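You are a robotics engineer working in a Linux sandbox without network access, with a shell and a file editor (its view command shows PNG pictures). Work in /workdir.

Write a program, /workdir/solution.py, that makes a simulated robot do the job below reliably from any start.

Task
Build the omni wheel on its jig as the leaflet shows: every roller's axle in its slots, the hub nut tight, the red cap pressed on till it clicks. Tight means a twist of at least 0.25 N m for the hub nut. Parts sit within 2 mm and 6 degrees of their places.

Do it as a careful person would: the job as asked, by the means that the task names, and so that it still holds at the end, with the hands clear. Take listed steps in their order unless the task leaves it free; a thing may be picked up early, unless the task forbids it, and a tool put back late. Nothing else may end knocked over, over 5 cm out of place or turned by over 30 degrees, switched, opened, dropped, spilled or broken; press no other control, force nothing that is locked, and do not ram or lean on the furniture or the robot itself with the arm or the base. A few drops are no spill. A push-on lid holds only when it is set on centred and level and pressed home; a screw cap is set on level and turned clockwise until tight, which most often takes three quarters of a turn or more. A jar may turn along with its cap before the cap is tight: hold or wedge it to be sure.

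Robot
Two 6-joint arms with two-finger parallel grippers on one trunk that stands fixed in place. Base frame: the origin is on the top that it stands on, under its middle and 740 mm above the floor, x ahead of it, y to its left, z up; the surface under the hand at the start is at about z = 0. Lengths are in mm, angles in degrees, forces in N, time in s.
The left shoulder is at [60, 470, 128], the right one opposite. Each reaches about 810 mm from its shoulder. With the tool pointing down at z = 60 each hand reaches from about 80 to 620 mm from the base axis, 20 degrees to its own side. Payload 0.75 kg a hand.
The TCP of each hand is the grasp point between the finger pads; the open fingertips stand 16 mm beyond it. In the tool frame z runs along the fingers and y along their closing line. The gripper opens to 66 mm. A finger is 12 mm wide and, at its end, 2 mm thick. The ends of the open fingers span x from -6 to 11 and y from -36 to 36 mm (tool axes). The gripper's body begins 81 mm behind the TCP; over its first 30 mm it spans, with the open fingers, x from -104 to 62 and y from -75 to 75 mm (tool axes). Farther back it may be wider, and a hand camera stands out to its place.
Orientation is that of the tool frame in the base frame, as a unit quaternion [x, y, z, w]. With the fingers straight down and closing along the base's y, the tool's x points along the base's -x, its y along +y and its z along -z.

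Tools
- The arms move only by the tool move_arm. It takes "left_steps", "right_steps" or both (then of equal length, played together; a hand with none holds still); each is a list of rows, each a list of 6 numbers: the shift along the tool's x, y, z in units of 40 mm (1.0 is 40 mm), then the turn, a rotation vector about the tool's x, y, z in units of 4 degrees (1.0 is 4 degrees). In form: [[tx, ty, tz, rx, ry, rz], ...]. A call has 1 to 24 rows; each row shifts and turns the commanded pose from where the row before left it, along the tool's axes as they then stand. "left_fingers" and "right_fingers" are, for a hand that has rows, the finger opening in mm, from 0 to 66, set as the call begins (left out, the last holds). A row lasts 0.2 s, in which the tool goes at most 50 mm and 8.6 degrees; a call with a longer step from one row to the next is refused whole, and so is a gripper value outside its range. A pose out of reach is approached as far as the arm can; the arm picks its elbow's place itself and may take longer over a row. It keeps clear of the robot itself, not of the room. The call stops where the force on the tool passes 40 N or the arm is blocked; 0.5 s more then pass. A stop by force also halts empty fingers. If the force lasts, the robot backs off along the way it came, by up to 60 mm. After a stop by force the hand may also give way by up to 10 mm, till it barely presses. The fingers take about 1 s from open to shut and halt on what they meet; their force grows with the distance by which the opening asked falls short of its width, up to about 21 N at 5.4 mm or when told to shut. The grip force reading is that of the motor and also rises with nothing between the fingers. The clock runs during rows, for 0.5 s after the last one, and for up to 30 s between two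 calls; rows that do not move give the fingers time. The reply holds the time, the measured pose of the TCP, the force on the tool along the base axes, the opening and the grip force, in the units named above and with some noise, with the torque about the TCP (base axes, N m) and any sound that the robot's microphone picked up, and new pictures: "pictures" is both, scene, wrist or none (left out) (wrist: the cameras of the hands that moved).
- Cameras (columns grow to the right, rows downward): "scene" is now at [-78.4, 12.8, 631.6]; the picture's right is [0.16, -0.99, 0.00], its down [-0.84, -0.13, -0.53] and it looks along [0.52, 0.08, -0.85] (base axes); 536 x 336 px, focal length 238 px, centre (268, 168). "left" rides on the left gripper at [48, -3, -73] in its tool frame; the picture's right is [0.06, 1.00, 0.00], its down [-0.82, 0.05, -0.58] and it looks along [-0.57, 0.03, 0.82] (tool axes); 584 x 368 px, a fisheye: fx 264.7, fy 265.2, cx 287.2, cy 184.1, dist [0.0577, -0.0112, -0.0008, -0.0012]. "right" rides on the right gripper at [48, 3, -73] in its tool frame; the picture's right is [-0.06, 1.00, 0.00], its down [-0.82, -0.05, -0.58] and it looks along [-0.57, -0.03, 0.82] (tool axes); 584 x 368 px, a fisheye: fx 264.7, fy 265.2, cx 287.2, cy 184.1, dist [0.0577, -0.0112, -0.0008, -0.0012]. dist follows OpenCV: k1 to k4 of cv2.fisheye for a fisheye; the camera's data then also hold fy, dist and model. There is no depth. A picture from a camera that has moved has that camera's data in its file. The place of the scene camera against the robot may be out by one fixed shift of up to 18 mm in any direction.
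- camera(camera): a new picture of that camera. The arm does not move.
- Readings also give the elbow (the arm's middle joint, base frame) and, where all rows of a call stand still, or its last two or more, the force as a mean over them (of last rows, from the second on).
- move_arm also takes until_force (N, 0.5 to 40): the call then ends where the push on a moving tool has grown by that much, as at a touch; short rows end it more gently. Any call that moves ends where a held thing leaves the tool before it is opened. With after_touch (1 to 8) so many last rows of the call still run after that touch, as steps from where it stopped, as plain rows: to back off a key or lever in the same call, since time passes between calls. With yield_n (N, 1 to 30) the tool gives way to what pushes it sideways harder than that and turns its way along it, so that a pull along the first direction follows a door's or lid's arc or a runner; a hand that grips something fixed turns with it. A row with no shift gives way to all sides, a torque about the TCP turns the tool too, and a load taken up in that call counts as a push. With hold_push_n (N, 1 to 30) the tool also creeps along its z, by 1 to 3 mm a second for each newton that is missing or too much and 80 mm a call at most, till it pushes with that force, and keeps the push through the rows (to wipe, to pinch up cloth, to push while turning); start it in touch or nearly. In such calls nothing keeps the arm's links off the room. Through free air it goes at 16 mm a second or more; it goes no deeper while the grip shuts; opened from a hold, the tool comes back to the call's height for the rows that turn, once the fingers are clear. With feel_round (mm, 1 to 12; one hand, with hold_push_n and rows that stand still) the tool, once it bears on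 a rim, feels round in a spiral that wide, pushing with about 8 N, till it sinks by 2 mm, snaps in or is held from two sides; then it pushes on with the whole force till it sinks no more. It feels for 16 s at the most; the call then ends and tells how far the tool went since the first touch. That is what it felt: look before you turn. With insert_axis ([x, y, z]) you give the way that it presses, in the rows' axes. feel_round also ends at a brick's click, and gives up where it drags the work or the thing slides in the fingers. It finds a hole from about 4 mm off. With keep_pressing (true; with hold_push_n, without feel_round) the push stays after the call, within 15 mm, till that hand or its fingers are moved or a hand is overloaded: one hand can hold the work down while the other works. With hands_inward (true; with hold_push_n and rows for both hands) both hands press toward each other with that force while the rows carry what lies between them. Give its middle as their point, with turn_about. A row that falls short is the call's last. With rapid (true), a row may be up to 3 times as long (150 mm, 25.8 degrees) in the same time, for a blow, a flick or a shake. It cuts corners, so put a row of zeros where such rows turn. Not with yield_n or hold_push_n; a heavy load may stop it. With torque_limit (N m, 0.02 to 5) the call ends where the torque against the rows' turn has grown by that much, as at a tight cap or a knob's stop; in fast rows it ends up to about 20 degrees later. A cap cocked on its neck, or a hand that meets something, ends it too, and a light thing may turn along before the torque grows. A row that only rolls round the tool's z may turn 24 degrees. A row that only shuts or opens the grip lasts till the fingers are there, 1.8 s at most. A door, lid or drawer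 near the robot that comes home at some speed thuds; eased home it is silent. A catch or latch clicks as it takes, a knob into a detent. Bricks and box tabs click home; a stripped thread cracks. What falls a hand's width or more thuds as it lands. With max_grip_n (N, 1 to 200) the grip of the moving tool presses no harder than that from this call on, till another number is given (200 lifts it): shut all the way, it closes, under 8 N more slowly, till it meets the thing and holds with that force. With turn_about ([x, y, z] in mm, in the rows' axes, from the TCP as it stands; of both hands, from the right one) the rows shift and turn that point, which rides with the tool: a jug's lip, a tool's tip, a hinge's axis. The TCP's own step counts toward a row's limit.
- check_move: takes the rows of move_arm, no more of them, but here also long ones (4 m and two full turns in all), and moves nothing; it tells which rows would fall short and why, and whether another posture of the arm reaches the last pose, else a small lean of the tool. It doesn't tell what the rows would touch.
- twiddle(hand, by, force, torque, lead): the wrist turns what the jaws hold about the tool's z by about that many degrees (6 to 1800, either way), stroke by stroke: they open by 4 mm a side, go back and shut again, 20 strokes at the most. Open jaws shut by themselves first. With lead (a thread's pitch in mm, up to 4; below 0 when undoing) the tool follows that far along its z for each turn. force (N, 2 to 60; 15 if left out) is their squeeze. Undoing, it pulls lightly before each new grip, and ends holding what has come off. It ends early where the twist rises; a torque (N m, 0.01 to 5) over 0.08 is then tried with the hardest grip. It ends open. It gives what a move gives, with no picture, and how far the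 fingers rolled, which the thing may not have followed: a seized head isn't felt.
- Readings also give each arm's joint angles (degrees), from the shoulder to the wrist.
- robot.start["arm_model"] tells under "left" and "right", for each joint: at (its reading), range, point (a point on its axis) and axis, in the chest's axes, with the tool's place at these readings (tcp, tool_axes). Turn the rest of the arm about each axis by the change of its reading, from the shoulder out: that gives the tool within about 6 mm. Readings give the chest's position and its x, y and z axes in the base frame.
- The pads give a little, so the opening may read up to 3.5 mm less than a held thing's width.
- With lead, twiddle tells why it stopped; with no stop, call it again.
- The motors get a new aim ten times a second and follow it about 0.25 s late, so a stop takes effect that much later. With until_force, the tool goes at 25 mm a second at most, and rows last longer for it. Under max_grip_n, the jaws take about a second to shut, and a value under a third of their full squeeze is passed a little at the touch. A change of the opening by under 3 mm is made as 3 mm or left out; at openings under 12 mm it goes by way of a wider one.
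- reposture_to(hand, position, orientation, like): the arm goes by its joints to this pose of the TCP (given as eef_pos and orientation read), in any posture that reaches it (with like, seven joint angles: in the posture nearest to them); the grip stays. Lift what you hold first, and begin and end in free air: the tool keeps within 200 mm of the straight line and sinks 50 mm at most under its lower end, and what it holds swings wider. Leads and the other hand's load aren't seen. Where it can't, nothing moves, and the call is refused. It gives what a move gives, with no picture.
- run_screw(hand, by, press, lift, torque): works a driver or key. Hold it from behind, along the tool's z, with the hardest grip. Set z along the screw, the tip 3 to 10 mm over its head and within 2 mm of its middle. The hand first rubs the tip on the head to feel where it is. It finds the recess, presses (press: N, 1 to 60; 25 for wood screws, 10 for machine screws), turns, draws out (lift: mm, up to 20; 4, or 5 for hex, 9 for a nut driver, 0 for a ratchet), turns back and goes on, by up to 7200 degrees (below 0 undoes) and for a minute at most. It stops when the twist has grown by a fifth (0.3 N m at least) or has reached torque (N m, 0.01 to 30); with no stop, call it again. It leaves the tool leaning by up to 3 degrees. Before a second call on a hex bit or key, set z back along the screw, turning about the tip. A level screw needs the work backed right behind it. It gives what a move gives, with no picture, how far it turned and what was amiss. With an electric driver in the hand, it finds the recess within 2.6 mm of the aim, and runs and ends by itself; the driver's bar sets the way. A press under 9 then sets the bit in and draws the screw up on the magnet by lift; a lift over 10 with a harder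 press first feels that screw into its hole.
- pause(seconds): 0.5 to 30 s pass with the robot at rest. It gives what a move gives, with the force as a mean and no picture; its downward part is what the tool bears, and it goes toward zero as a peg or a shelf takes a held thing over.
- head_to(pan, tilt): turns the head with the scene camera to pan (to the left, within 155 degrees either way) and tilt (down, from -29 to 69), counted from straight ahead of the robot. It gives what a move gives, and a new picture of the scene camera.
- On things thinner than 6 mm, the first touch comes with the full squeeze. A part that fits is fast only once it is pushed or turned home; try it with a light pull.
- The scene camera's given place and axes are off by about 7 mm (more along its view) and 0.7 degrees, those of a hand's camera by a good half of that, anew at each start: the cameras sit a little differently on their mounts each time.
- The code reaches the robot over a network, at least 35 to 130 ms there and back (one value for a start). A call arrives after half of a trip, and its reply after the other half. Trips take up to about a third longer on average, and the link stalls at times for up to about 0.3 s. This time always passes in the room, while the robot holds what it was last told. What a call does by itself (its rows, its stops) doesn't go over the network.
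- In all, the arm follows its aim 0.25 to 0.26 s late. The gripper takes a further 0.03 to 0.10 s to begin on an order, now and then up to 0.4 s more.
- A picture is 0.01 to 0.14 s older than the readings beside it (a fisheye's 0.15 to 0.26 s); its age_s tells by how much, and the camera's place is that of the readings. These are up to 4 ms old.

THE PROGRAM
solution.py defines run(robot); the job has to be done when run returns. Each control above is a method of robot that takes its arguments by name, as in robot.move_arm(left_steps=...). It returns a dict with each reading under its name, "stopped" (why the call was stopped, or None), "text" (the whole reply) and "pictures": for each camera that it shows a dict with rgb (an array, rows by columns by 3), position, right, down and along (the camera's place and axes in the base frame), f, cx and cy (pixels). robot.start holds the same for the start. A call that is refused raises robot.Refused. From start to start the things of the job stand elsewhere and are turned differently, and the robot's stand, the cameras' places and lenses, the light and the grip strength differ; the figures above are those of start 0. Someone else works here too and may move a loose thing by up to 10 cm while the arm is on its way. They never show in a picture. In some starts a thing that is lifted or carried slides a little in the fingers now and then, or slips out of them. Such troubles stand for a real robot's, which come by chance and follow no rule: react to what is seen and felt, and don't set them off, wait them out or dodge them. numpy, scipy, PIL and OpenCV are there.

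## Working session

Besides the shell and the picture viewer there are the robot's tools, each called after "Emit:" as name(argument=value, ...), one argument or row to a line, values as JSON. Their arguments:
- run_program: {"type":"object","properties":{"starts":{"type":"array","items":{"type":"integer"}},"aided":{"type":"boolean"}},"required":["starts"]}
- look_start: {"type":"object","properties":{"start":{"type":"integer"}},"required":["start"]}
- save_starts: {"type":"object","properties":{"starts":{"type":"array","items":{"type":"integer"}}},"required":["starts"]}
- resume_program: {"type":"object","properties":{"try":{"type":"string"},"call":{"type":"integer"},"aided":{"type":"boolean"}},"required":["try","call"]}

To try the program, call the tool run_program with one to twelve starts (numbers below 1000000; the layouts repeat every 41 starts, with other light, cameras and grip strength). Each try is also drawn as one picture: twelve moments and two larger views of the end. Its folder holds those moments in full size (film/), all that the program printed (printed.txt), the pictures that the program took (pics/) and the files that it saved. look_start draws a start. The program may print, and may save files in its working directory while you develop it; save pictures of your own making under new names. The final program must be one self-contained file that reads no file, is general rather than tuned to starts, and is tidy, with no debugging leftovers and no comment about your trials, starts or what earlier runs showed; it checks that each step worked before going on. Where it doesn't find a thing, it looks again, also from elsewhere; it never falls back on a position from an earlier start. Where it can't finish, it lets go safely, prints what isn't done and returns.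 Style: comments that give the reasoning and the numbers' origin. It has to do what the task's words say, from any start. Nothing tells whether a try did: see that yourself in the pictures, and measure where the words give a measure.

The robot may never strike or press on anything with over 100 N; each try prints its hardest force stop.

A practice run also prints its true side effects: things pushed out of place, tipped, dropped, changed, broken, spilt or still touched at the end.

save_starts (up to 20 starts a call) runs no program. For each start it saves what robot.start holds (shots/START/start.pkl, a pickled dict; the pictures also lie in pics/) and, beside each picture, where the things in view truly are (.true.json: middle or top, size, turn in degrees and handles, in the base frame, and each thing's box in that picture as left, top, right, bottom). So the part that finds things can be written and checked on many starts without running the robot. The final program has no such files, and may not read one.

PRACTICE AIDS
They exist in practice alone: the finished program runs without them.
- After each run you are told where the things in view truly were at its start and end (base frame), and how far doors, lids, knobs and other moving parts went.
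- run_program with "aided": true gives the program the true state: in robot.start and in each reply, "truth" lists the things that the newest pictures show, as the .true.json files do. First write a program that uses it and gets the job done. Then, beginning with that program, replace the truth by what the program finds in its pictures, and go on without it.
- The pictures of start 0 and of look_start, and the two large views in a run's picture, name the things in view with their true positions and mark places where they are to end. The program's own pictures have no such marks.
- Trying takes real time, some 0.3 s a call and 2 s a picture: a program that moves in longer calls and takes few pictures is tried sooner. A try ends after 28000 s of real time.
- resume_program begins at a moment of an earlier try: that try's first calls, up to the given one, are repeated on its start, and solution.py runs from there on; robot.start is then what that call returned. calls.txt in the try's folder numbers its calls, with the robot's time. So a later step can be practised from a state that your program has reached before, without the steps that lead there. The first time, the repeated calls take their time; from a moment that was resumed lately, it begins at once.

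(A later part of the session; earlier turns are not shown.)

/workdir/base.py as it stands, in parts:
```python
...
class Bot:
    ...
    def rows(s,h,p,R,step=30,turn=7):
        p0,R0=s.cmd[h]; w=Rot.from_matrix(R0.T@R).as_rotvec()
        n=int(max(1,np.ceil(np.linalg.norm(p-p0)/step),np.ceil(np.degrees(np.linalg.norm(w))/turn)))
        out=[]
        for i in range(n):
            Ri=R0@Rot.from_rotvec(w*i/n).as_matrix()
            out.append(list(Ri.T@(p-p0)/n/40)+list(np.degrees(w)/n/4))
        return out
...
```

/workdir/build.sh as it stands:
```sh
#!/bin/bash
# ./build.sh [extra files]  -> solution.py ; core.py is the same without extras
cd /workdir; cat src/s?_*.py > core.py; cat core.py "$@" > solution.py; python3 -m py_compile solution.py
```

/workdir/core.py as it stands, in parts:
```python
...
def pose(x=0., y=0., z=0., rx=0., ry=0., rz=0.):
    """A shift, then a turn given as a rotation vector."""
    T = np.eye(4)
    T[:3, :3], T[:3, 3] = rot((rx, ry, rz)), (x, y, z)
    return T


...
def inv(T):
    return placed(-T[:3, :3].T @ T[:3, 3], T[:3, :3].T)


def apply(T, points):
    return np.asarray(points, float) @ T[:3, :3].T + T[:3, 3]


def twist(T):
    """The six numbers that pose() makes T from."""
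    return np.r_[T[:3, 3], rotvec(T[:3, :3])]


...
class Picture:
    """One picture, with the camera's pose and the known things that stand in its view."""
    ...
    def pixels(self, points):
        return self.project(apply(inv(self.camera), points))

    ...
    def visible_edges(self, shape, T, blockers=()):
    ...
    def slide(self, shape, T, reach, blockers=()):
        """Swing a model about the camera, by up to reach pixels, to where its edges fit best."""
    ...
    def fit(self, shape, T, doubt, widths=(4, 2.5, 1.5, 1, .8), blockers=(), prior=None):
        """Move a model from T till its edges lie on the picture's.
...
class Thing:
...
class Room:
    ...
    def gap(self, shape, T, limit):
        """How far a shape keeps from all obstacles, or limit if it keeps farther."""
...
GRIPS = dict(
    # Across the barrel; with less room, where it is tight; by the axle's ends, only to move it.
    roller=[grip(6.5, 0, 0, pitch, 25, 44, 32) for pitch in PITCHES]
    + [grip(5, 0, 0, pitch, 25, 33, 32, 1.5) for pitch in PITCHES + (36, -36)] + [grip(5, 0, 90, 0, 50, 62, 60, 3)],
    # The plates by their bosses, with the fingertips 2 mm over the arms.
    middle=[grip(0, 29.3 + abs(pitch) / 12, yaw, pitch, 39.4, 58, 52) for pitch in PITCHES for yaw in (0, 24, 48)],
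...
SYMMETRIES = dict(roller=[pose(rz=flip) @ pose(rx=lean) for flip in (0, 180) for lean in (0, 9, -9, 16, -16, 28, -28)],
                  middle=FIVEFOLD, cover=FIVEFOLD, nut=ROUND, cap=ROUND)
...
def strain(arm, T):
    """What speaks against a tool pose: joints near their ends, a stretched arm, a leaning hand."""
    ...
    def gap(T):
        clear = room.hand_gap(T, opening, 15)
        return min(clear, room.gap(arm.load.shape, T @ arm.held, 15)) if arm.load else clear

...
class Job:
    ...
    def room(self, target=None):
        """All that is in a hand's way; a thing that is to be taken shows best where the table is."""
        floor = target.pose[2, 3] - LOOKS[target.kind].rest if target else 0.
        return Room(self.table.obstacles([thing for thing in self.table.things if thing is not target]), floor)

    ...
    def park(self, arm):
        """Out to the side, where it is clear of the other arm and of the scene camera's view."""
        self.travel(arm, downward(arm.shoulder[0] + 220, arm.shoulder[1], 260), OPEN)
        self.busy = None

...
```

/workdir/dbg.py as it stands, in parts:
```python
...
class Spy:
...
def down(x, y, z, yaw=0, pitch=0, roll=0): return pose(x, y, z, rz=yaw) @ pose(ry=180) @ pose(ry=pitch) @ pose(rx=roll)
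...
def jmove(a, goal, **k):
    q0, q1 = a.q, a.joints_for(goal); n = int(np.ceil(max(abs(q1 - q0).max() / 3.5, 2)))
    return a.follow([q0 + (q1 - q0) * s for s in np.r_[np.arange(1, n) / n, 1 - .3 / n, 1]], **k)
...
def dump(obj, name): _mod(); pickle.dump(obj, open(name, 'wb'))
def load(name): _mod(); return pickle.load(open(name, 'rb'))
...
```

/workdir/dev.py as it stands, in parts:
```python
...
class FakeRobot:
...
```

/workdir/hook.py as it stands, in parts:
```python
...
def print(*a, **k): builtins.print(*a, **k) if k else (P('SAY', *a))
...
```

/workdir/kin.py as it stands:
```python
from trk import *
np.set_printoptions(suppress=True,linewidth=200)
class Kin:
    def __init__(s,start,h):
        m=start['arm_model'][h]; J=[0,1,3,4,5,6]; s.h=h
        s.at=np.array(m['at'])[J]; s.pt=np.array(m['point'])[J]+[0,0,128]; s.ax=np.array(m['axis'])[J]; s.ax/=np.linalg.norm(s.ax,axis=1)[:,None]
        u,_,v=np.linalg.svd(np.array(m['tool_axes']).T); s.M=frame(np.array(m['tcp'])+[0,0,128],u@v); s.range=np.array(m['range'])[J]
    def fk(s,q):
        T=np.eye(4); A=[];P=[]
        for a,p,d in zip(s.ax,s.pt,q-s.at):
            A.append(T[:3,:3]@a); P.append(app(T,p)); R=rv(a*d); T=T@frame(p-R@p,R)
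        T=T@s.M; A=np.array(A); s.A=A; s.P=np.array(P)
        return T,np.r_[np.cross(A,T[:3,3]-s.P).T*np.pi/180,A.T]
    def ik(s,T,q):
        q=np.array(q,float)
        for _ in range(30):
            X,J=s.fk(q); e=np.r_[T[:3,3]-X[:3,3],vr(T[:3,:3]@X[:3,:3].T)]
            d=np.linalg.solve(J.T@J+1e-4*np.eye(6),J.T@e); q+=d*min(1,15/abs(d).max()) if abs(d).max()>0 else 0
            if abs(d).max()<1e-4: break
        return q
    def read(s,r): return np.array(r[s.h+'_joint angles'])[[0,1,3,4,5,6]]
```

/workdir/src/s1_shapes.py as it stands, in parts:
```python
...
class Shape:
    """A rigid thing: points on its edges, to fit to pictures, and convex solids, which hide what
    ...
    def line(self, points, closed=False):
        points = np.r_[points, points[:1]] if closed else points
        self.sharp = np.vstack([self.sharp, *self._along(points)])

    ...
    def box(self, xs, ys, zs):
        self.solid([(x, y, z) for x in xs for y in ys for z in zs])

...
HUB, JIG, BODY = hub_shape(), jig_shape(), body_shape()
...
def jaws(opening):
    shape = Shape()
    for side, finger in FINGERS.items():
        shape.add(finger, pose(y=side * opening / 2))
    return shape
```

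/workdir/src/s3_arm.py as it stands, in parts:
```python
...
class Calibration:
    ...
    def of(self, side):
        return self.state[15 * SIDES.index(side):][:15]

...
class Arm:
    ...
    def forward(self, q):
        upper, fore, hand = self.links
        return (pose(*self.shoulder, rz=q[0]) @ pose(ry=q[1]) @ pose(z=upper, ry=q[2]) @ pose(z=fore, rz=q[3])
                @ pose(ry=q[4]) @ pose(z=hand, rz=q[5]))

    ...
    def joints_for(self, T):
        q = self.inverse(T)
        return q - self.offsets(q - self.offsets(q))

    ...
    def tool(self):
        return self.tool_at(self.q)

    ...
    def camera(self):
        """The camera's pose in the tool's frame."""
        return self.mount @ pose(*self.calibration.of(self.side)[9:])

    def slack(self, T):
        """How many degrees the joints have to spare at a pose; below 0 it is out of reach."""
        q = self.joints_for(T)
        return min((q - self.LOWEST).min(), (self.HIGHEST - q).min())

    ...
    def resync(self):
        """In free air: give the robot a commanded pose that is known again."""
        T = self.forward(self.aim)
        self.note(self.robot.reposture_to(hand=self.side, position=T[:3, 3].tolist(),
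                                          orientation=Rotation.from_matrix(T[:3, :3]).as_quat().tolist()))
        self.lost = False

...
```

```bash
cd /workdir && for s in 0 1 8; do echo == $s; grep -E "SAY|CHOOSE|END|Trace|Error|SEARCH|INSPECT|BEGUN|set down" runs/022_start$s/out.txt | cut -c1-170; done
```

```text
== 0
[45 101s] BEGUN [295.52  98.78 179.72] ['cap', 'cap', 'cover', 'leaflet', 'middle', 'nut', 'rack', 'rack', 'roller', 'roller', 'roller', 'roller', 'roller', 'roller', 'ro
[45 101s] CHOOSE cap left [288.41 200.75  -0.02   0.  ] grip 0 cost 0.22 lean 0 of 1 cpu 0.0
[66 138s]  set down [401.12 360.48   1.31   0.63   0.15   0.  ]
[66 138s] CHOOSE roller left [255.14   0.56  11.99 170.34] grip 5 cost 0.53 lean 1 of 11 cpu 0.5
[103 189s] CHOOSE roller left [384.18  63.57  12.27  95.86] grip 5 cost 1.13 lean 16 of 10 cpu 0.5
[132 230s] CHOOSE roller left [453.75 152.65  13.04  88.82] grip 0 cost 0.04 lean 0 of 9 cpu 0.4
[160 266s] CHOOSE roller left [135.52 325.49  13.65  44.77] grip 0 cost 0.07 lean 1 of 8 cpu 0.3
[192 310s] CHOOSE roller left [175.95 186.98  13.18 130.59] grip 0 cost 0.03 lean 0 of 7 cpu 0.3
[217 345s] SAY no roller can be reached
[221 350s] SAY no roller can be reached
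[225 354s] SAY no roller can be reached
[229 359s] SAY no roller can be reached
[233 363s] SAY no roller can be reached
[237 367s] SAY no roller can be reached
[241 372s] SAY no roller can be reached
[245 376s] SAY no roller can be reached
[249 380s] SAY no roller can be reached
[250 387s] END cpu 48
== 1
[43 98s] BEGUN [ 248.12   98.17 -180.34] ['cap', 'cover', 'leaflet', 'middle', 'nut', 'rack', 'rack', 'roller', 'roller', 'roller', 'roller', 'roller', 'roller', 'roller'
[43 98s] CHOOSE cap left [234.79 192.05   0.45  -0.06] grip 0 cost 0.29 lean 0 of 1 cpu 0.0
[63 132s]  set down [121.46 198.9    0.97   0.78  -0.29  -0.27]
[63 132s] CHOOSE roller left [348.82  96.25  12.62  19.45] grip 0 cost 0.15 lean 0 of 8 cpu 0.4
[94 176s] CHOOSE roller left [133.05 132.17  12.69 171.63] grip 0 cost 0.39 lean 0 of 7 cpu 0.4
[127 223s] CHOOSE roller left [362.48 181.22  13.06   8.43] grip 0 cost 0.05 lean 0 of 6 cpu 0.3
[158 265s] CHOOSE roller left [481.38 437.91  10.9  105.23] grip 0 cost 0.19 lean 0 of 5 cpu 0.3
[185 305s] CHOOSE roller left [  89.01 -135.56   13.23  133.54] grip 2 cost 1.45 lean 14 of 4 cpu 0.2
[214 347s] CHOOSE roller left [224.53  -8.94  12.87  -8.77] grip 5 cost 0.2 lean 0 of 1 cpu 0.1
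[236 385s]  set down [ 79.23 136.07  13.03  -0.14   0.04 150.57]
[236 385s] INSPECT roller 5
[239 394s] CHOOSE middle left [329.49 408.09   0.8   31.56] grip 1 cost 0.02 lean 0 of 1 cpu 0.0
[272 442s] CHOOSE roller left [ 79.23 136.07  13.03 150.57] grip 0 cost 0.01 lean 0 of 4 cpu 0.8
[300 484s] CHOOSE roller right [ 332.46 -186.89   12.7    85.73] grip 2 cost 0.58 lean 12 of 3 cpu 0.8
[331 534s] CHOOSE roller right [ 402.11 -226.44   13.07 -177.91] grip 2 cost 0.6 lean 12 of 2 cpu 0.7
[364 584s] CHOOSE roller right [99.62 47.51 12.72 51.32] grip 12 cost 6.81 lean 16 of 1 cpu 0.6
[366 590s] SAY no roller can be reached
[370 596s] SAY no roller can be reached
[374 600s] SAY no roller can be reached
[378 604s] SAY no roller can be reached
[382 608s] SAY no roller can be reached
[386 612s] SAY no roller can be reached
[390 617s] SAY no roller can be reached
[394 621s] CHOOSE roller left [ 18.85 265.36  12.05 129.25] grip 0 cost 0.22 lean 3 of 2 cpu 0.4
[430 678s] CHOOSE roller left [98.88 47.06 12.16 46.08] grip 12 cost 5.12 lean 16 of 1 cpu 0.4
[432 682s] SAY no roller can be reached
[436 688s] CHOOSE roller left [98.32 48.71 12.94 51.74] grip 12 cost 7.39 lean 16 of 1 cpu 0.4
[439 698s] SAY no roller can be reached
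[442 710s] END cpu 64
== 8
[47 106s] BEGUN [300.63  49.15 179.4 ] ['cap', 'cover', 'leaflet', 'middle', 'nut', 'rack', 'rack', 'roller', 'roller', 'roller', 'roller', 'roller', 'roller', 'roller', 
[47 106s] CHOOSE nut right [301.9  -45.9   -1.98  -0.  ] grip 0 cost 0.23 lean 0 of 1 cpu 0.0
[66 139s]  set down [ 98.26 -99.21   0.11  -0.36  -0.07   0.  ]
[66 139s] CHOOSE cap right [363.63 -36.53   1.89   0.  ] grip 0 cost 0.04 lean 1 of 1 cpu 0.0
[86 172s]  set down [118.67 -39.66   1.67  -0.    -0.51   0.  ]
[86 172s] CHOOSE roller right [193.95   7.46  12.51 135.96] grip 0 cost 0.04 lean 0 of 10 cpu 0.4
[124 221s] CHOOSE roller left [410.21  79.02  13.03 106.7 ] grip 0 cost 0.11 lean 1 of 9 cpu 0.4
[158 271s] CHOOSE roller left [275.34 156.97  13.97 126.9 ] grip 2 cost 0.86 lean 10 of 8 cpu 0.3
[194 320s] CHOOSE roller left [180.04 295.39  13.08  71.31] grip 0 cost 0.2 lean 1 of 7 cpu 0.3
[227 366s] CHOOSE roller right [172.76 -71.63  14.6   98.83] grip 0 cost 0.08 lean 1 of 6 cpu 0.3
[257 413s] INSPECT roller 5
[264 431s] CHOOSE middle left [323.66 365.51  -0.09  33.58] grip 2 cost 0.07 lean 0 of 1 cpu 0.0
[296 480s] CHOOSE roller left [ 64.3  104.85  12.66  22.06] grip 0 cost 1.09 lean 9 of 5 cpu 0.7
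[332 535s] CHOOSE roller left [552.97 317.68  13.05 133.36] grip 1 cost 0.61 lean 14 of 4 cpu 0.7
[366 583s] CHOOSE roller left [117.08  17.23  12.49   2.06] grip 2 cost 1.38 lean 12 of 3 cpu 0.5
[397 632s] CHOOSE roller right [445.67  -5.9   13.24 133.15] grip 0 cost 2.2 lean 9 of 2 cpu 0.4
[428 686s] CHOOSE roller right [ 317.2  -182.54   14.54   29.59] grip 8 cost 3.23 lean 25 of 1 cpu 0.2
[430 692s] SAY no roller can be reached
[434 698s] SAY no roller can be reached
[438 702s] SAY no roller can be reached
[442 706s] SAY no roller can be reached
[446 710s] SAY no roller can be reached
[450 714s] SAY no roller can be reached
[454 718s] SAY no roller can be reached
[458 722s] SAY no roller can be reached
[462 726s] SAY no roller can be reached
[464 738s] END cpu 63
```

```bash
cd /workdir && grep -E "spot" runs/022_start0/out.txt | cut -c1-220; sed -n '/^\[192/,/^\[225/p' runs/022_start0/out.txt | cut -c1-200; cat > h1.py <<'E'
exec(open('dev.py').read())
def _thing(kind, T, failures): t = Thing(kind, T); t.failures = failures; return t
class U(pickle.Unpickler):
    def find_class(s,m,n):
        return globals()[n] if n in globals() and not m.startswith(('numpy','scipy','builtins')) else super().find_class(m,n)
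def job_of(f): return U(open(f,'rb')).load()
def show(job):
    print('hub',twist(job.hub))
    for t in job.table.things: print('  ',t.kind,twist(t.pose),t.failures)
E
cat > h2.py <<'E'
exec(open('h1.py').read())
for f in sys.argv[1:]: show(job_of(f))
E
python3 h2.py runs/022_start0/job217.pkl runs/022_start8/job430.pkl runs/022_start1/job366.pkl
```

```text
[17 32s]    spot +nut[ 507. -205.] +roller[404. 184.] +roller[440.  37.] +cap[291. 202.] 
[17 32s]    spot +roller[255.   2.] +roller[176. 190.] +roller[ 382. -208.] 
[17 32s]    spot +roller[384.  67.] 
[19 44s]    spot +cover[ 189. -243.] +roller[135. 328.] +roller[119. 109.] +cap[516. 482.] 
[21 47s]    spot +roller[126. -22.] 
[25 54s]    spot +middle[462. 498.] 
[43 97s]    spot +roller[277. 103.] 
[45 101s]    spot +roller[452. 155.] 
[192 310s]    wheel l 0.81 374 [ 0.15 -0.21  0.09  0.04 -0.02 -0.01] yaw 180.0 
[192 310s]   SEAT roller True 0.85 98 [ 0.49 -0.27 -0.21 -0.   -0.09 -0.14] ([315.0, 149.0, 44.0], 162.0, 3)
[192 310s] CHOOSE roller left [175.95 186.98  13.18 130.59] grip 0 cost 0.03 lean 0 of 7 cpu 0.3
[197 318s]    settle 0 [-0.25 -0.41 -0.13] [ 0.08 -0.12  0.04]
[199 322s]    sink left -0.8 [-0.6, 2.7, -0.6]
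[202 325s]    held 23.0 0.93 114 [ 0.14 -0.13  0.24 -0.    0.49  0.03] 
[202 325s]  took True 23.0
[202 325s]  build [41.58 30.21 44.8 ] cost 0.77 q [-68.03  36.44  77.9    9.37  66.48 -16.12]
[204 329s]    held 23.0 0.87 115 [-0.    0.   -0.01  0.    0.17 -0.18] 
[204 329s]    wheel l 0.84 301 [-0.03 -0.34  0.16  0.02 -0.02  0.09] yaw 180.0 
[206 331s]    held 23.0 0.78 114 [ 0.05 -0.07 -0.12 -0.   -0.17  0.03] 
[206 331s]    wheel l 0.84 292 [-0.12 -0.09  0.18 -0.01  0.09  0.07] yaw 180.0 
[206 331s]    settle 0 [ 0.5  -0.34 -0.54] [-0.08 -0.13  0.15]
[209 336s]    sink left -1.7 [0.3, -2.8, -1.0]
[211 337s]    held 23.0 0.85 114 [ 0.05 -0.02 -0.14 -0.   -0.13  0.04] 
[211 337s]    wheel l 0.85 282 [ 0.02  0.06  0.12  0.04 -0.03  0.  ] yaw 180.2 
[211 337s]    settle 0 [ 0.    0.17 -0.01] [-0.11 -0.13 -0.13]
[213 340s]    sink left -0.3 [-0.9, 2.8, -2.3]
[213 340s]    lowered [-0.48  0.25  0.15 -0.02  0.21 -0.26] [-0.9, 2.8, -2.3]
[217 345s]    wheel l 0.84 375 [ 0.1  -0.04  0.02  0.03 -0.09  0.01] yaw 180.2 
[217 345s]   SEAT roller True 0.82 99 [-0.52  0.22 -0.27 -0.   -2.49 -0.67] ([259.0, 70.0, 44.0], -54.0, 15)
[217 345s] SAY no roller can be reached
[221 350s] SAY no roller can be reached
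[225 354s] SAY no roller can be reached
hub [ 295.59   98.35    0.     -0.     -0.   -179.75]
   leaflet [495.07 100.74   3.09   0.38  -0.69  -0.24] 0
   rack [334.6  -72.46   0.97  -0.79  -0.32  -0.15] 0
   rack [336.21 268.55   0.85  -0.41  -0.27  -0.25] 0
   nut [ 511.85 -195.15   -2.37   -0.31   -0.03    0.  ] 0
   roller [401.97 185.12  13.01   0.56  -0.33 119.56] 0
   roller [446.11  36.82  11.62  -2.17   1.81  96.93] 0
   roller [ 383.24 -214.65   11.22   -1.76    0.13  175.89] 0
   cover [ 193.73 -244.09   -0.77   -0.1    -1.17   57.84] 0
   roller [120.97 105.31  13.24   0.47  -0.37 104.01] 0
   cap [517.13 484.74  -1.    -0.02   0.49   0.  ] 0
   roller [125.57 -24.16  12.66   0.1   -0.01 170.43] 0
   middle [467.22 496.51  -0.77  -0.21  -0.08  55.72] 0
   roller [276.55 103.3   12.42   0.27  -0.47  59.58] 0
   cap [404.19 362.45  -1.16   0.45   0.73  -0.37] 0
hub [301.99  48.94   0.     0.     0.   178.93]
   leaflet [504.77  45.24   4.66  -0.15  -0.23  -0.73] 0
   rack [338.76 223.69   0.52   0.62   0.21  -0.09] 0
   rack [ 341.7  -129.11   -1.71   -1.28   -0.62    0.04] 0
   roller [ 317.13 -179.85   12.11    0.04   -0.13   28.33] 1
   cover [ 117.04 -285.52    1.44    0.14   -0.41   12.78] 0
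   nut [ 96.83 -99.84  -2.46  -0.09   1.42   0.41] 0
   cap [118.53 -39.06  -0.04  -0.38   0.37  -0.  ] 0
hub [ 248.36   97.57    0.     -0.     -0.   -178.  ]
   leaflet [457.22  51.29  -0.48  -1.15  -0.    -1.37] 0
   rack [288.47 -68.09  -2.46   0.97   0.33   0.31] 0
   rack [290.95 271.59  -1.19   0.79  -0.01  -0.49] 0
   roller [99.8  47.19 12.7  -0.04  0.08 51.28] 1
   cover [ 209.05 -321.55    0.59    0.08   -0.08    9.99] 0
   nut [375.28  35.73  -0.82   1.12  -0.12   0.38] 0
   cap [121.54 198.85   0.5    0.17  -0.63   0.  ] 0
```

View /workdir/runs/022_start8/film.png

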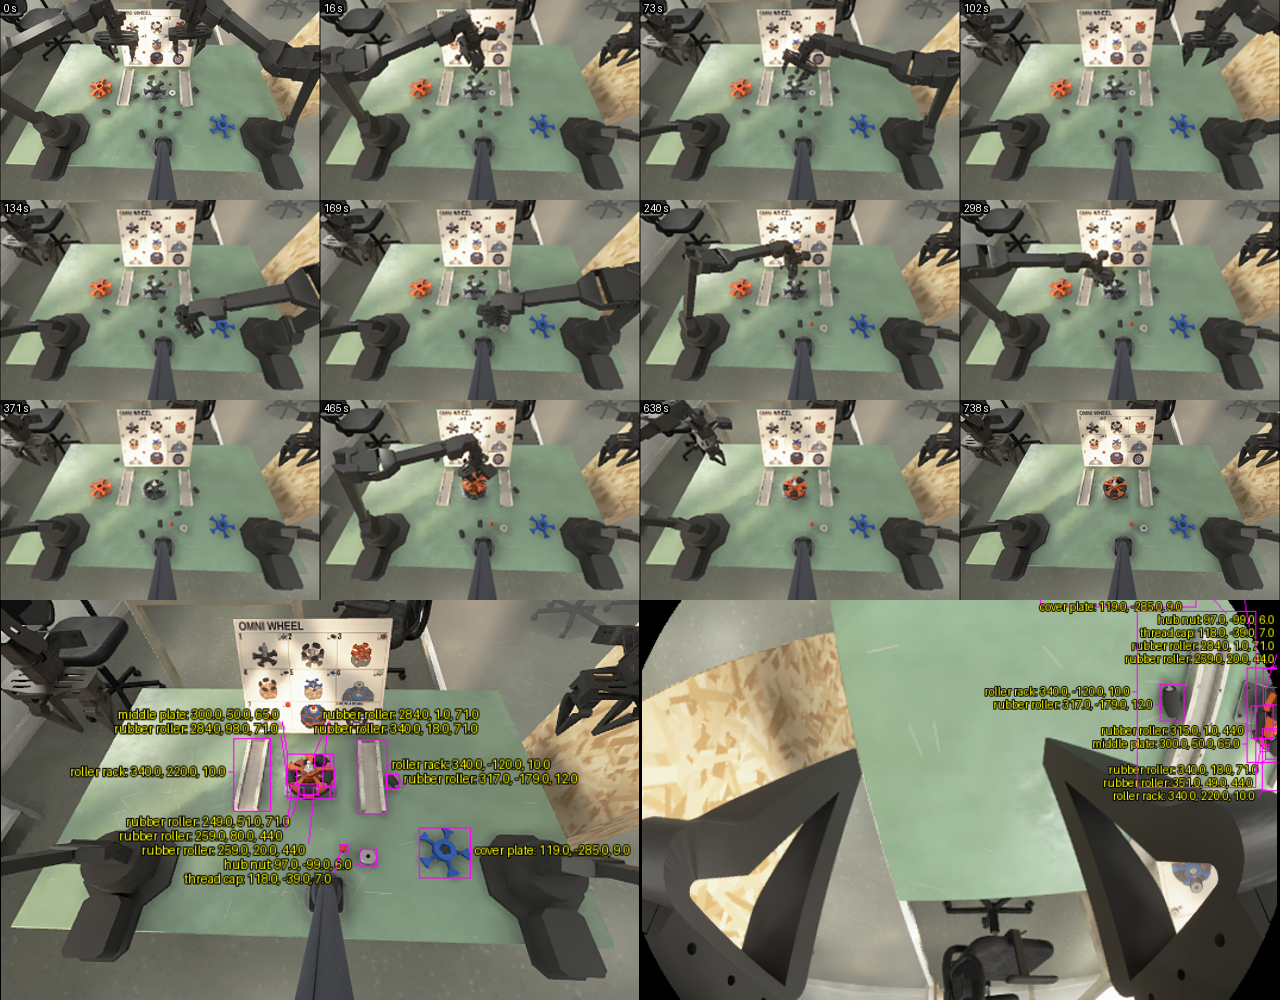

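```bash
cd /workdir && cat lay.py && cat > h3.py <<'E'
exec(open('h1.py').read())
job=job_of(sys.argv[1]); t=job.table.of('roller')[0]; room=job.room(t)
for arm in job.arms:
  for gi,g in enumerate(GRIPS['roller'][:5]):
    out=[]
    for turn in SYMMETRIES['roller']:
        T=t.pose@turn@inv(g.held); s=strain(arm,T)
        out.append(f"{min(s,9):.0f}/{room.gap(jaws(g.before),T,9):.0f}/{room.gap(BODY,T,30):.0f}/{apply(T, jaws(g.before).corners)[:, 2].min()-room.floor:.0f}")
    print(arm.side[0],gi,' '.join(out))
E
python3 h3.py runs/022_start1/job366.pkl
```

```text
from kin import *
def truth(s):
    d={}
    for t in (s,s+41):
        for f in glob.glob(f'shots/{t}/pics/*.true.json'):
            for x in json.load(open(f))['things']:
                if not any(k[0]==x['name'] and np.hypot(*(np.array(k[1])-x['centre'])[:2])<12 for k in d): d[(x['name'],tuple(x['centre']))]=x
    return list(d.values())
if __name__=='__main__':
    ims=[]
    for s in range(41):
        T=truth(s); pic=loadpic(f'shots/{s}/pics/000_scene.png')
        hub=[t['centre'] for t in T if t['name']=='hub plate']; racks=[t for t in T if t['name']=='roller rack']
        out=[]
        for t in T:
            if t['name'] in('rubber roller','hub nut','thread cap'):
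                c=np.array(t['centre'][:2]); msg=''
                if hub and np.hypot(*(c-hub[0][:2]-[2,0]))<100: msg+=f" hub{(c-hub[0][:2]-[2,0]).astype(int)}"
                for r in racks:
                    l=rv([0,0,r['yaw']])[:2,:2].T@(c-r['centre'][:2])
                    if abs(l[0])<52 and abs(l[1])<140: msg+=f" rack{l.round().astype(int)}"
                if np.hypot(*c)<100: msg+=f' pole{c.astype(int)}'
                for o in T:
                    if o is not t and o['name']!='roller rack' and o['name']!='hub plate':
                        dd=np.hypot(*(c-o['centre'][:2]))-o['size'][1]/2-t['size'][1]/2
                        if dd<18: msg+=f" {o['name'][:6]}{dd:.0f}"
                if msg: out.append(f"{t['name'].split()[1]} y{t['yaw']:.0f} z{t['centre'][2]:.0f}{msg}")
        print(s,len(racks),'; '.join(out))
        ims.append(rect(pic,pic.T,(330,0),0,330,0.42))
    sheet([np.ascontiguousarray(i) for i in ims[:36]],'v/a.png',6)
l 0 0/9/-9/6 1/9/-1/2 1/9/-14/2 1/9/-3/-0 1/9/-17/-0 1/9/-15/-5 9/9/-17/-5 0/9/-13/6 0/9/-14/2 0/9/-14/2 1/9/-15/-0 1/9/-14/-0 1/9/-15/-4 1/9/4/-4
l 1 1/9/-4/5 1/9/-11/1 1/9/1/1 1/9/-13/-1 1/9/-1/-1 1/9/-15/-5 9/9/-0/-5 1/-1/-27/5 1/-0/-40/1 1/1/-15/1 1/-1/-40/-1 1/5/-15/-1 1/1/-30/-5 1/9/-10/-5
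l 2 1/9/-24/5 1/9/-12/2 1/9/-34/2 1/9/-6/-1 1/9/-34/-1 1/9/-6/-5 9/9/-31/-5 1/9/-7/5 1/9/-7/2 1/9/-7/2 1/9/-7/-1 1/9/-7/-1 2/9/-13/-5 1/9/-11/-5
l 3 1/9/-15/4 1/9/-15/1 1/9/-14/1 1/9/-15/-2 2/9/-10/-2 2/7/-15/-6 9/9/-4/-6 1/-16/-29/4 1/-16/-55/1 1/-9/-15/1 1/-17/-55/-2 1/-7/-16/-2 1/-16/-51/-6 2/-0/-18/-6
l 4 1/-6/-29/4 1/-4/-19/1 1/-5/-54/1 1/-0/-17/-1 2/-6/-55/-1 2/5/-14/-5 9/-5/-48/-5 1/9/-8/4 1/9/-2/1 1/9/-13/1 2/9/3/-1 1/9/-14/-1 9/9/8/-5 2/9/-15/-5
r 0 0/9/-9/6 1/9/-1/2 1/9/-14/2 1/9/-3/-0 1/9/-17/-0 1/9/-15/-5 4/9/-17/-5 0/9/-13/6 1/9/-14/2 1/9/-14/2 1/9/-15/-0 1/9/-14/-0 3/9/-15/-4 9/9/4/-4
r 1 1/9/-4/5 1/9/-11/1 3/9/1/1 1/9/-13/-1 9/9/-1/-1 1/9/-15/-5 9/9/-0/-5 1/-1/-27/5 1/-0/-40/1 1/1/-15/1 1/-1/-40/-1 1/5/-15/-1 1/1/-30/-5 9/9/-10/-5
r 2 1/9/-24/5 1/9/-12/2 1/9/-34/2 1/9/-6/-1 1/9/-34/-1 1/9/-6/-5 1/9/-31/-5 1/9/-7/5 2/9/-7/2 1/9/-7/2 5/9/-7/-1 1/9/-7/-1 9/9/-13/-5 9/9/-11/-5
r 3 9/9/-15/4 4/9/-15/1 9/9/-14/1 3/9/-15/-2 9/9/-10/-2 2/7/-15/-6 9/9/-4/-6 1/-16/-29/4 1/-16/-55/1 1/-9/-15/1 1/-17/-55/-2 1/-7/-16/-2 2/-16/-51/-6 9/-0/-18/-6
r 4 1/-6/-29/4 1/-4/-19/1 1/-5/-54/1 1/-0/-17/-1 1/-6/-55/-1 9/5/-14/-5 2/-5/-48/-5 9/9/-8/4 9/9/-2/1 3/9/-13/1 9/9/3/-1 2/9/-14/-1 9/9/8/-5 9/9/-15/-5
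```

View /workdir/runs/022_start1/film.png

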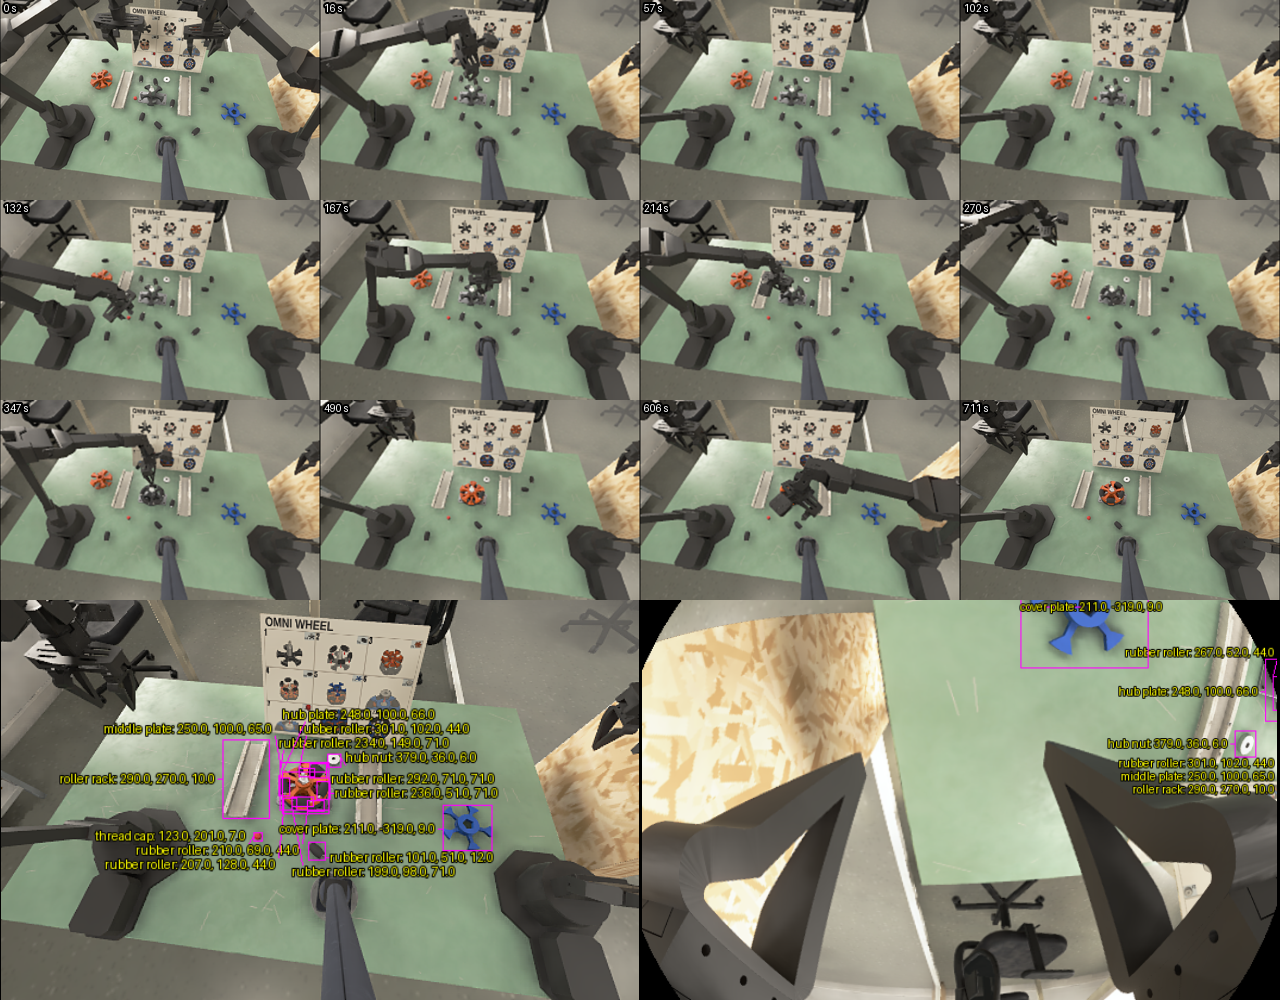

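```bash
cd /workdir && cat > e14.py <<'E'
def run(robot):
    r=Spy(robot); job=Job(r); L,R=job.arms
    for a in job.arms: job.park(a); a.resync()
    views=[]
    jmove(L,down(250,120,200))
    for k,(goal,yaws) in enumerate([(down(250,-170,250,-90,-55),(-150,-105,-60,-15,30)),(down(250,-130,120,-90,-75),(-105,-60,-15,30))]):
        print(R.slack(goal),R.joints_for(goal))
        jmove(R,goal)
        for yaw in yaws:
            g=down(250,120,200,yaw); print(L.slack(g)); jmove(L,g)
            d=r.camera(camera='right')['pictures']['right']; views.append((d,L.tool.copy(),L.opening))
    pickle.dump(views,open('views.pkl','wb'))
E
./build.sh dbg.py e14.py; python3 - <<'E'
exec(open('/workdir/dev.py').read())
job=Job(FakeRobot(0)); L,R=job.arms
for g in (down(250,-170,250,-90,-55),down(250,-130,120,-90,-75),down(250,-170,250,90,55),down(250,-130,150,90,70),down(250,-130,250,90,80)):
    print(R.slack(g),R.joints_for(g),(g@R.mount)[:3,2:].T)
E
```

```text
-18.37575427693318 [ 67.73  41.12  47.64 -29.13 140.38 143.55] [[ -0.03  -1.     0.  ]
 [251.82 -82.56 252.46]]
-21.238328365327988 [ 70.39  65.27  40.98 -32.8  143.24 147.43] [[ -0.03  -0.94   0.34]
 [251.82 -46.99  92.41]]
-18.375754276933208 [ 67.73  41.12  47.64 -29.13 140.38 -36.45] [[   0.03   -0.34   -0.94]
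 [ 248.18 -137.78  331.32]]
-21.09623403002331 [ 70.21  60.71  40.63 -31.99 143.1  -33.56] [[  0.03  -0.57  -0.82]
 [248.18 -77.83 220.21]]
-37.21380653868789 [ 70.52  61.84  25.75 -67.75 159.21 -69.88] [[  0.03  -0.71  -0.71]
 [248.18 -66.43 310.09]]
```

```bash
cd /workdir && python3 - <<'E'
exec(open('/workdir/dev.py').read())
job=Job(FakeRobot(0)); L,R=job.arms
for g in (down(250,-150,250,90,-45),down(250,-130,330,90,-20),down(250,-100,120,90,-60),down(250,-100,160,90,-60)):
    print(R.slack(g),R.joints_for(g),(g@R.mount)[:3,2:].T)
E
```

```text
42.915953012043786 [ 43.26  -6.86 104.54  39.    54.92 -61.88] [[   0.03    0.98   -0.17]
 [ 248.18 -235.68  267.61]]
31.67015373569734 [ 55.04   8.37  64.69  11.3   90.33 -33.23] [[   0.03    0.82   -0.57]
 [ 248.18 -200.21  382.17]]
23.100980366079853 [  46.04   10.86  123.09   96.9    37.26 -124.38] [[   0.03    1.      0.09]
 [ 248.18 -187.32  114.83]]
25.10418479363568 [  46.04    5.27  119.81   85.16   37.1  -109.67] [[   0.03    1.      0.09]
 [ 248.18 -187.32  154.83]]
```

```bash
cd /workdir && cat > e14.py <<'E'
def run(robot):
    r=Spy(robot); job=Job(r); L,R=job.arms
    for a in job.arms: job.park(a); a.resync()
    views=[]
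    jmove(L,down(250,100,170))
    for k,(goal,yaws) in enumerate([(down(250,-60,250,90,-45),(-150,-90,-45,0,45,90)),(down(250,-50,170,90,-65),(90,45,0,-45,-90,-150))]):
        jmove(R,goal)
        for yaw in yaws:
            g=down(250,100,170,yaw); jmove(L,g)
            d=r.camera(camera='right')['pictures']['right']; views.append((d,L.tool.copy(),L.opening))
    pickle.dump(views,open('views.pkl','wb'))
    job.park(R)
    # self-collision probing against the mast
    for yaw in (0,30,60,90,120,150,180,-30,-60,-90):
        jmove(L,down(200,100,200,yaw)); out=None
        T0=L.forward(L.aim); rows=[]; T=T0
        for rad in np.arange(170,52,-5):
            G=down(rad*.0+rad*np.cos(1.0),rad*np.sin(1.0),200,yaw); rows.append((twist(inv(T)@G)/(40,40,40,4,4,4)).tolist()); T=G
        print(yaw,round(L.slack(G)),r.check_move(left_steps=rows)['text'][:330])
E
./build.sh dbg.py e14.py
```

```text
(no output)
```

Emit:
run_program(
  starts=[0],
  aided=true,
)

```text
start 0: the program ran to its end; ended at 150 s after 61 calls; force stops 0; side effects: none; picture: runs/023_start0/film.png
truly, at the start (base frame, mm): rubber roller middle [140.0, 326.0, 12.0], turned -132.0 degrees; rubber roller middle [132.0, -23.0, 12.0], turned 171.0 degrees; rubber roller middle [180.0, 188.0, 12.0], turned -50.0 degrees; rubber roller middle [126.0, 107.0, 12.0], turned 104.0 degrees; rubber roller middle [456.0, 156.0, 12.0], turned -92.0 degrees; rubber roller middle [445.0, 42.0, 12.0], turned -78.0 degrees; rubber roller middle [259.0, 2.0, 12.0], turned 170.0 degrees; rubber roller middle [386.0, -205.0, 12.0], turned 171.0 degrees; rubber roller middle [405.0, 187.0, 12.0], turned 119.0 degrees; rubber roller middle [387.0, 67.0, 12.0], turned 96.0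 degrees; middle plate middle [465.0, 496.0, 18.0], turned -142.0 degrees; cover plate middle [201.0, -244.0, 9.0], turned -140.0 degrees; hub nut middle [516.0, -193.0, 6.0], turned -17.0 degrees; thread cap middle [292.0, 201.0, 7.0], turned -89.0 degrees; hub plate middle [298.0, 100.0, 66.0], turned -90.0 degrees; roller rack middle [340.0, -70.0, 10.0], turned -90.0 degrees
truly, at the end (base frame, mm): rubber roller middle [140.0, 326.0, 12.0], turned -132.0 degrees; rubber roller middle [132.0, -23.0, 12.0], turned 171.0 degrees; rubber roller middle [180.0, 188.0, 12.0], turned -50.0 degrees; rubber roller middle [126.0, 107.0, 12.0], turned 104.0 degrees; rubber roller middle [456.0, 156.0, 12.0], turned -92.0 degrees; rubber roller middle [445.0, 42.0, 12.0], turned -78.0 degrees; rubber roller middle [259.0, 2.0, 12.0], turned 170.0 degrees; rubber roller middle [386.0, -205.0, 12.0], turned 171.0 degrees; rubber roller middle [405.0, 187.0, 12.0], turned 119.0 degrees; rubber roller middle [387.0, 67.0, 12.0], turned 96.0 degrees; middle plate middle [465.0, 496.0, 18.0], turned -142.0 degrees; cover plate middle [201.0, -244.0, 9.0], turned -140.0 degrees; hub nut middle [516.0, -193.0, 6.0], turned -17.0 degrees; thread cap middle [292.0, 201.0, 7.0], turned -89.0 degrees; hub plate middle [298.0, 100.0, 66.0], turned -90.0 degrees; roller rack middle [340.0, 270.0, 10.0], turned -90.0 degrees
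0 33 every row is in reach
30 33 every row is in reach
60 16 every row is in reach
90 -6 left hand would fall short: row 6, 7, 8, 9, 10, 11, 12, 13, 14, 15, 16, 17, 18, 19, 20, 21, 22, 23, 24 (row 6: joint 6 at its end (1 is at the shoulder); short by 7.0 mm and 1.0 degrees; another posture of the arm reaches the last pose)
120 24 every row is in reach
150 33 every row is in reach
180 33 every row is in reach
-30 33 every row is in reach
-60 33 every row is in reach
-90 33 every row is in reach
```

```bash
cd /workdir && rm -f v/a.png && cat > h4.py <<'E'
exec(open('dev.py').read())
V=pickle.load(open('runs/023_start0/views.pkl','rb')); ims=[]
for d,T,op in V:
    p=Picture(d); im=(255*(p.rgb[...,::-1]/255.)**.55).astype(np.uint8); im=cv2.resize(im,None,fx=1.6,fy=1.6,interpolation=cv2.INTER_CUBIC)
    for u,v in p.pixels(apply(T,BODY.skin[BODY.skin[:,2]>-112])): cv2.circle(im,(int(u*1.6),int(v*1.6)),1,(0,255,255),-1)
    ims.append(np.ascontiguousarray(im[::-1,::-1][0:420,220:720]))
cv2.imwrite('v/a.png',np.vstack([np.hstack(ims[i:i+3]) for i in range(0,12,3)]))
E
python3 h4.py
```

```text
(no output)
```

View /workdir/v/a.png

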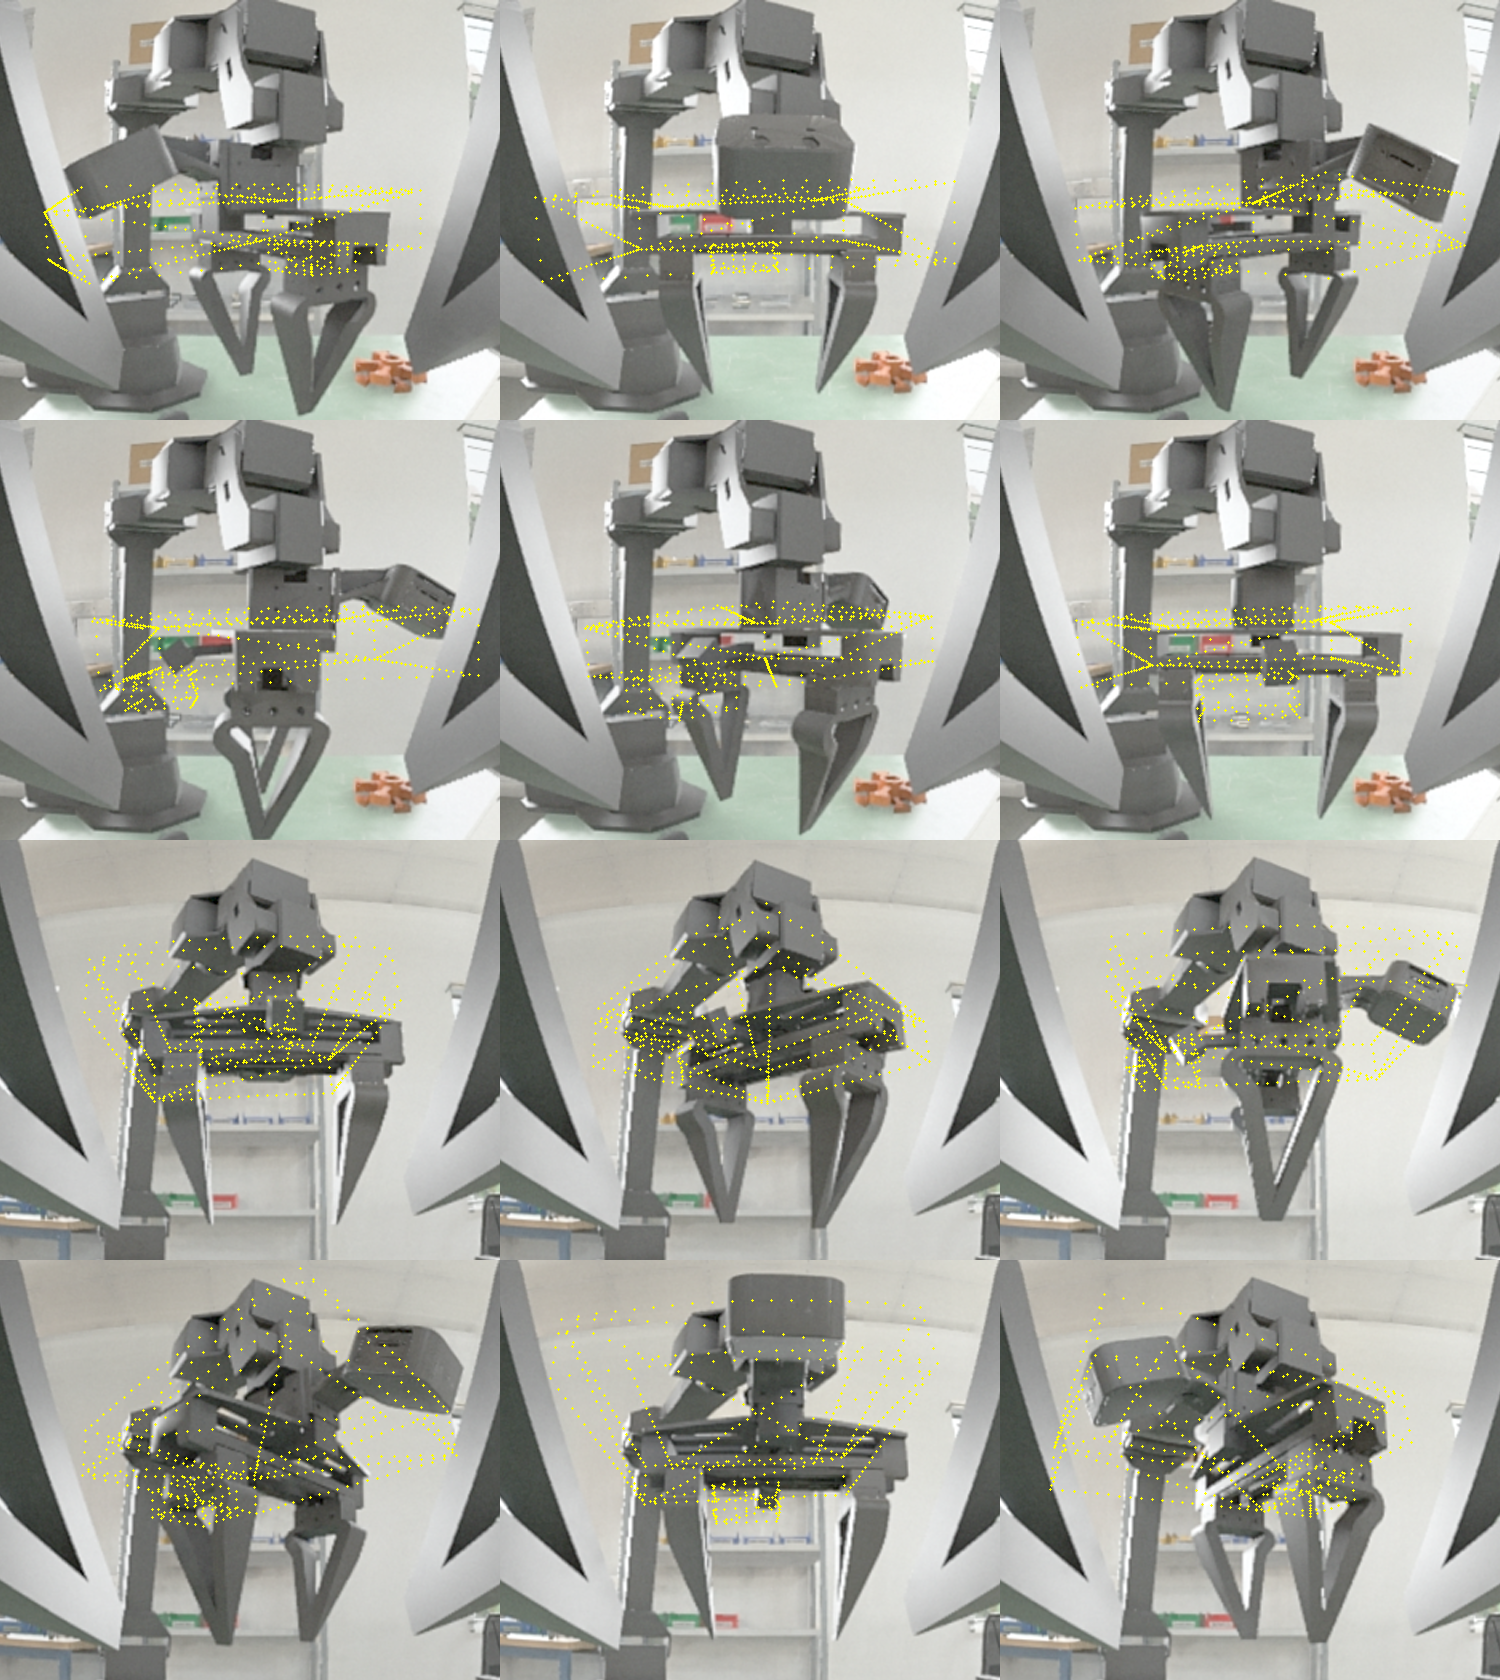

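```bash
cd /workdir && rm -f v/a.png && cat > h4.py <<'E'
exec(open('dev.py').read())
V=pickle.load(open('runs/023_start0/views.pkl','rb')); ims=[]
B=Shape(6)
def bx(xs,ys,zs):
    for z in zs: B.line([(xs[0],ys[0],z),(xs[1],ys[0],z),(xs[1],ys[1],z),(xs[0],ys[1],z)],closed=True)
    for x in xs:
        for y in ys: B.line([(x,y,zs[0]),(x,y,zs[1])])
    B.box(xs,ys,zs)
exec(open('h4b.py').read())
for k in (1,3,5,8,6,10):
    d,T,op=V[k]
    p=Picture(d); sh=jaws(op)
    f=max((p.fit(sh,p.slide(sh,pose(*dd*p.camera[:3,2])@T,30),(8,8,8,3,3,3)) for dd in (-10,0,10)),key=lambda f:f.score); print(k,f.score,twist(inv(T)@f.pose)); T=f.pose
    im=(255*(p.rgb[...,::-1]/255.)**.55).astype(np.uint8); K=2.4; im=cv2.resize(im,None,fx=K,fy=K,interpolation=cv2.INTER_CUBIC)
    for s,c in ((B,(0,255,255)),(sh,(255,0,255))):
      for u,v in p.pixels(apply(T,p.visible_edges(s,T)[:,:3])): cv2.circle(im,(int((u+.5)*K),int((v+.5)*K)),1,c,-1)
    ims.append(np.ascontiguousarray(im[::-1,::-1][0:630,360:1110]))
cv2.imwrite('v/a.png',np.vstack([np.hstack(ims[i:i+2]) for i in range(0,6,2)]))
E
cat > h4b.py <<'E'
bx((-26,26),(-75,75),(-108,-81)); bx((26,62),(-10,10),(-100,-76)); bx((-104,-26),(-26,26),(-150,-97)); bx((-30,30),(-30,30),(-200,-108))
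E
python3 h4.py
```

```text
1 0.8104385733604431 [ -8.94  10.08 -16.48   0.21   3.29   0.3 ]
3 0.9953545928001404 [-10.24   0.93  -5.45  -2.16   2.21   0.77]
5 0.8590238094329834 [  3.65 -10.23  -6.95  -2.4   -3.92   0.62]
8 0.978003203868866 [-12.53 -12.88   5.29   0.63   4.04   2.  ]
6 0.915496826171875 [  3.99 -12.74   7.26  -3.07  -3.     1.24]
10 0.922261655330658 [-6.9  12.06  2.99  2.39  1.78  1.97]
```

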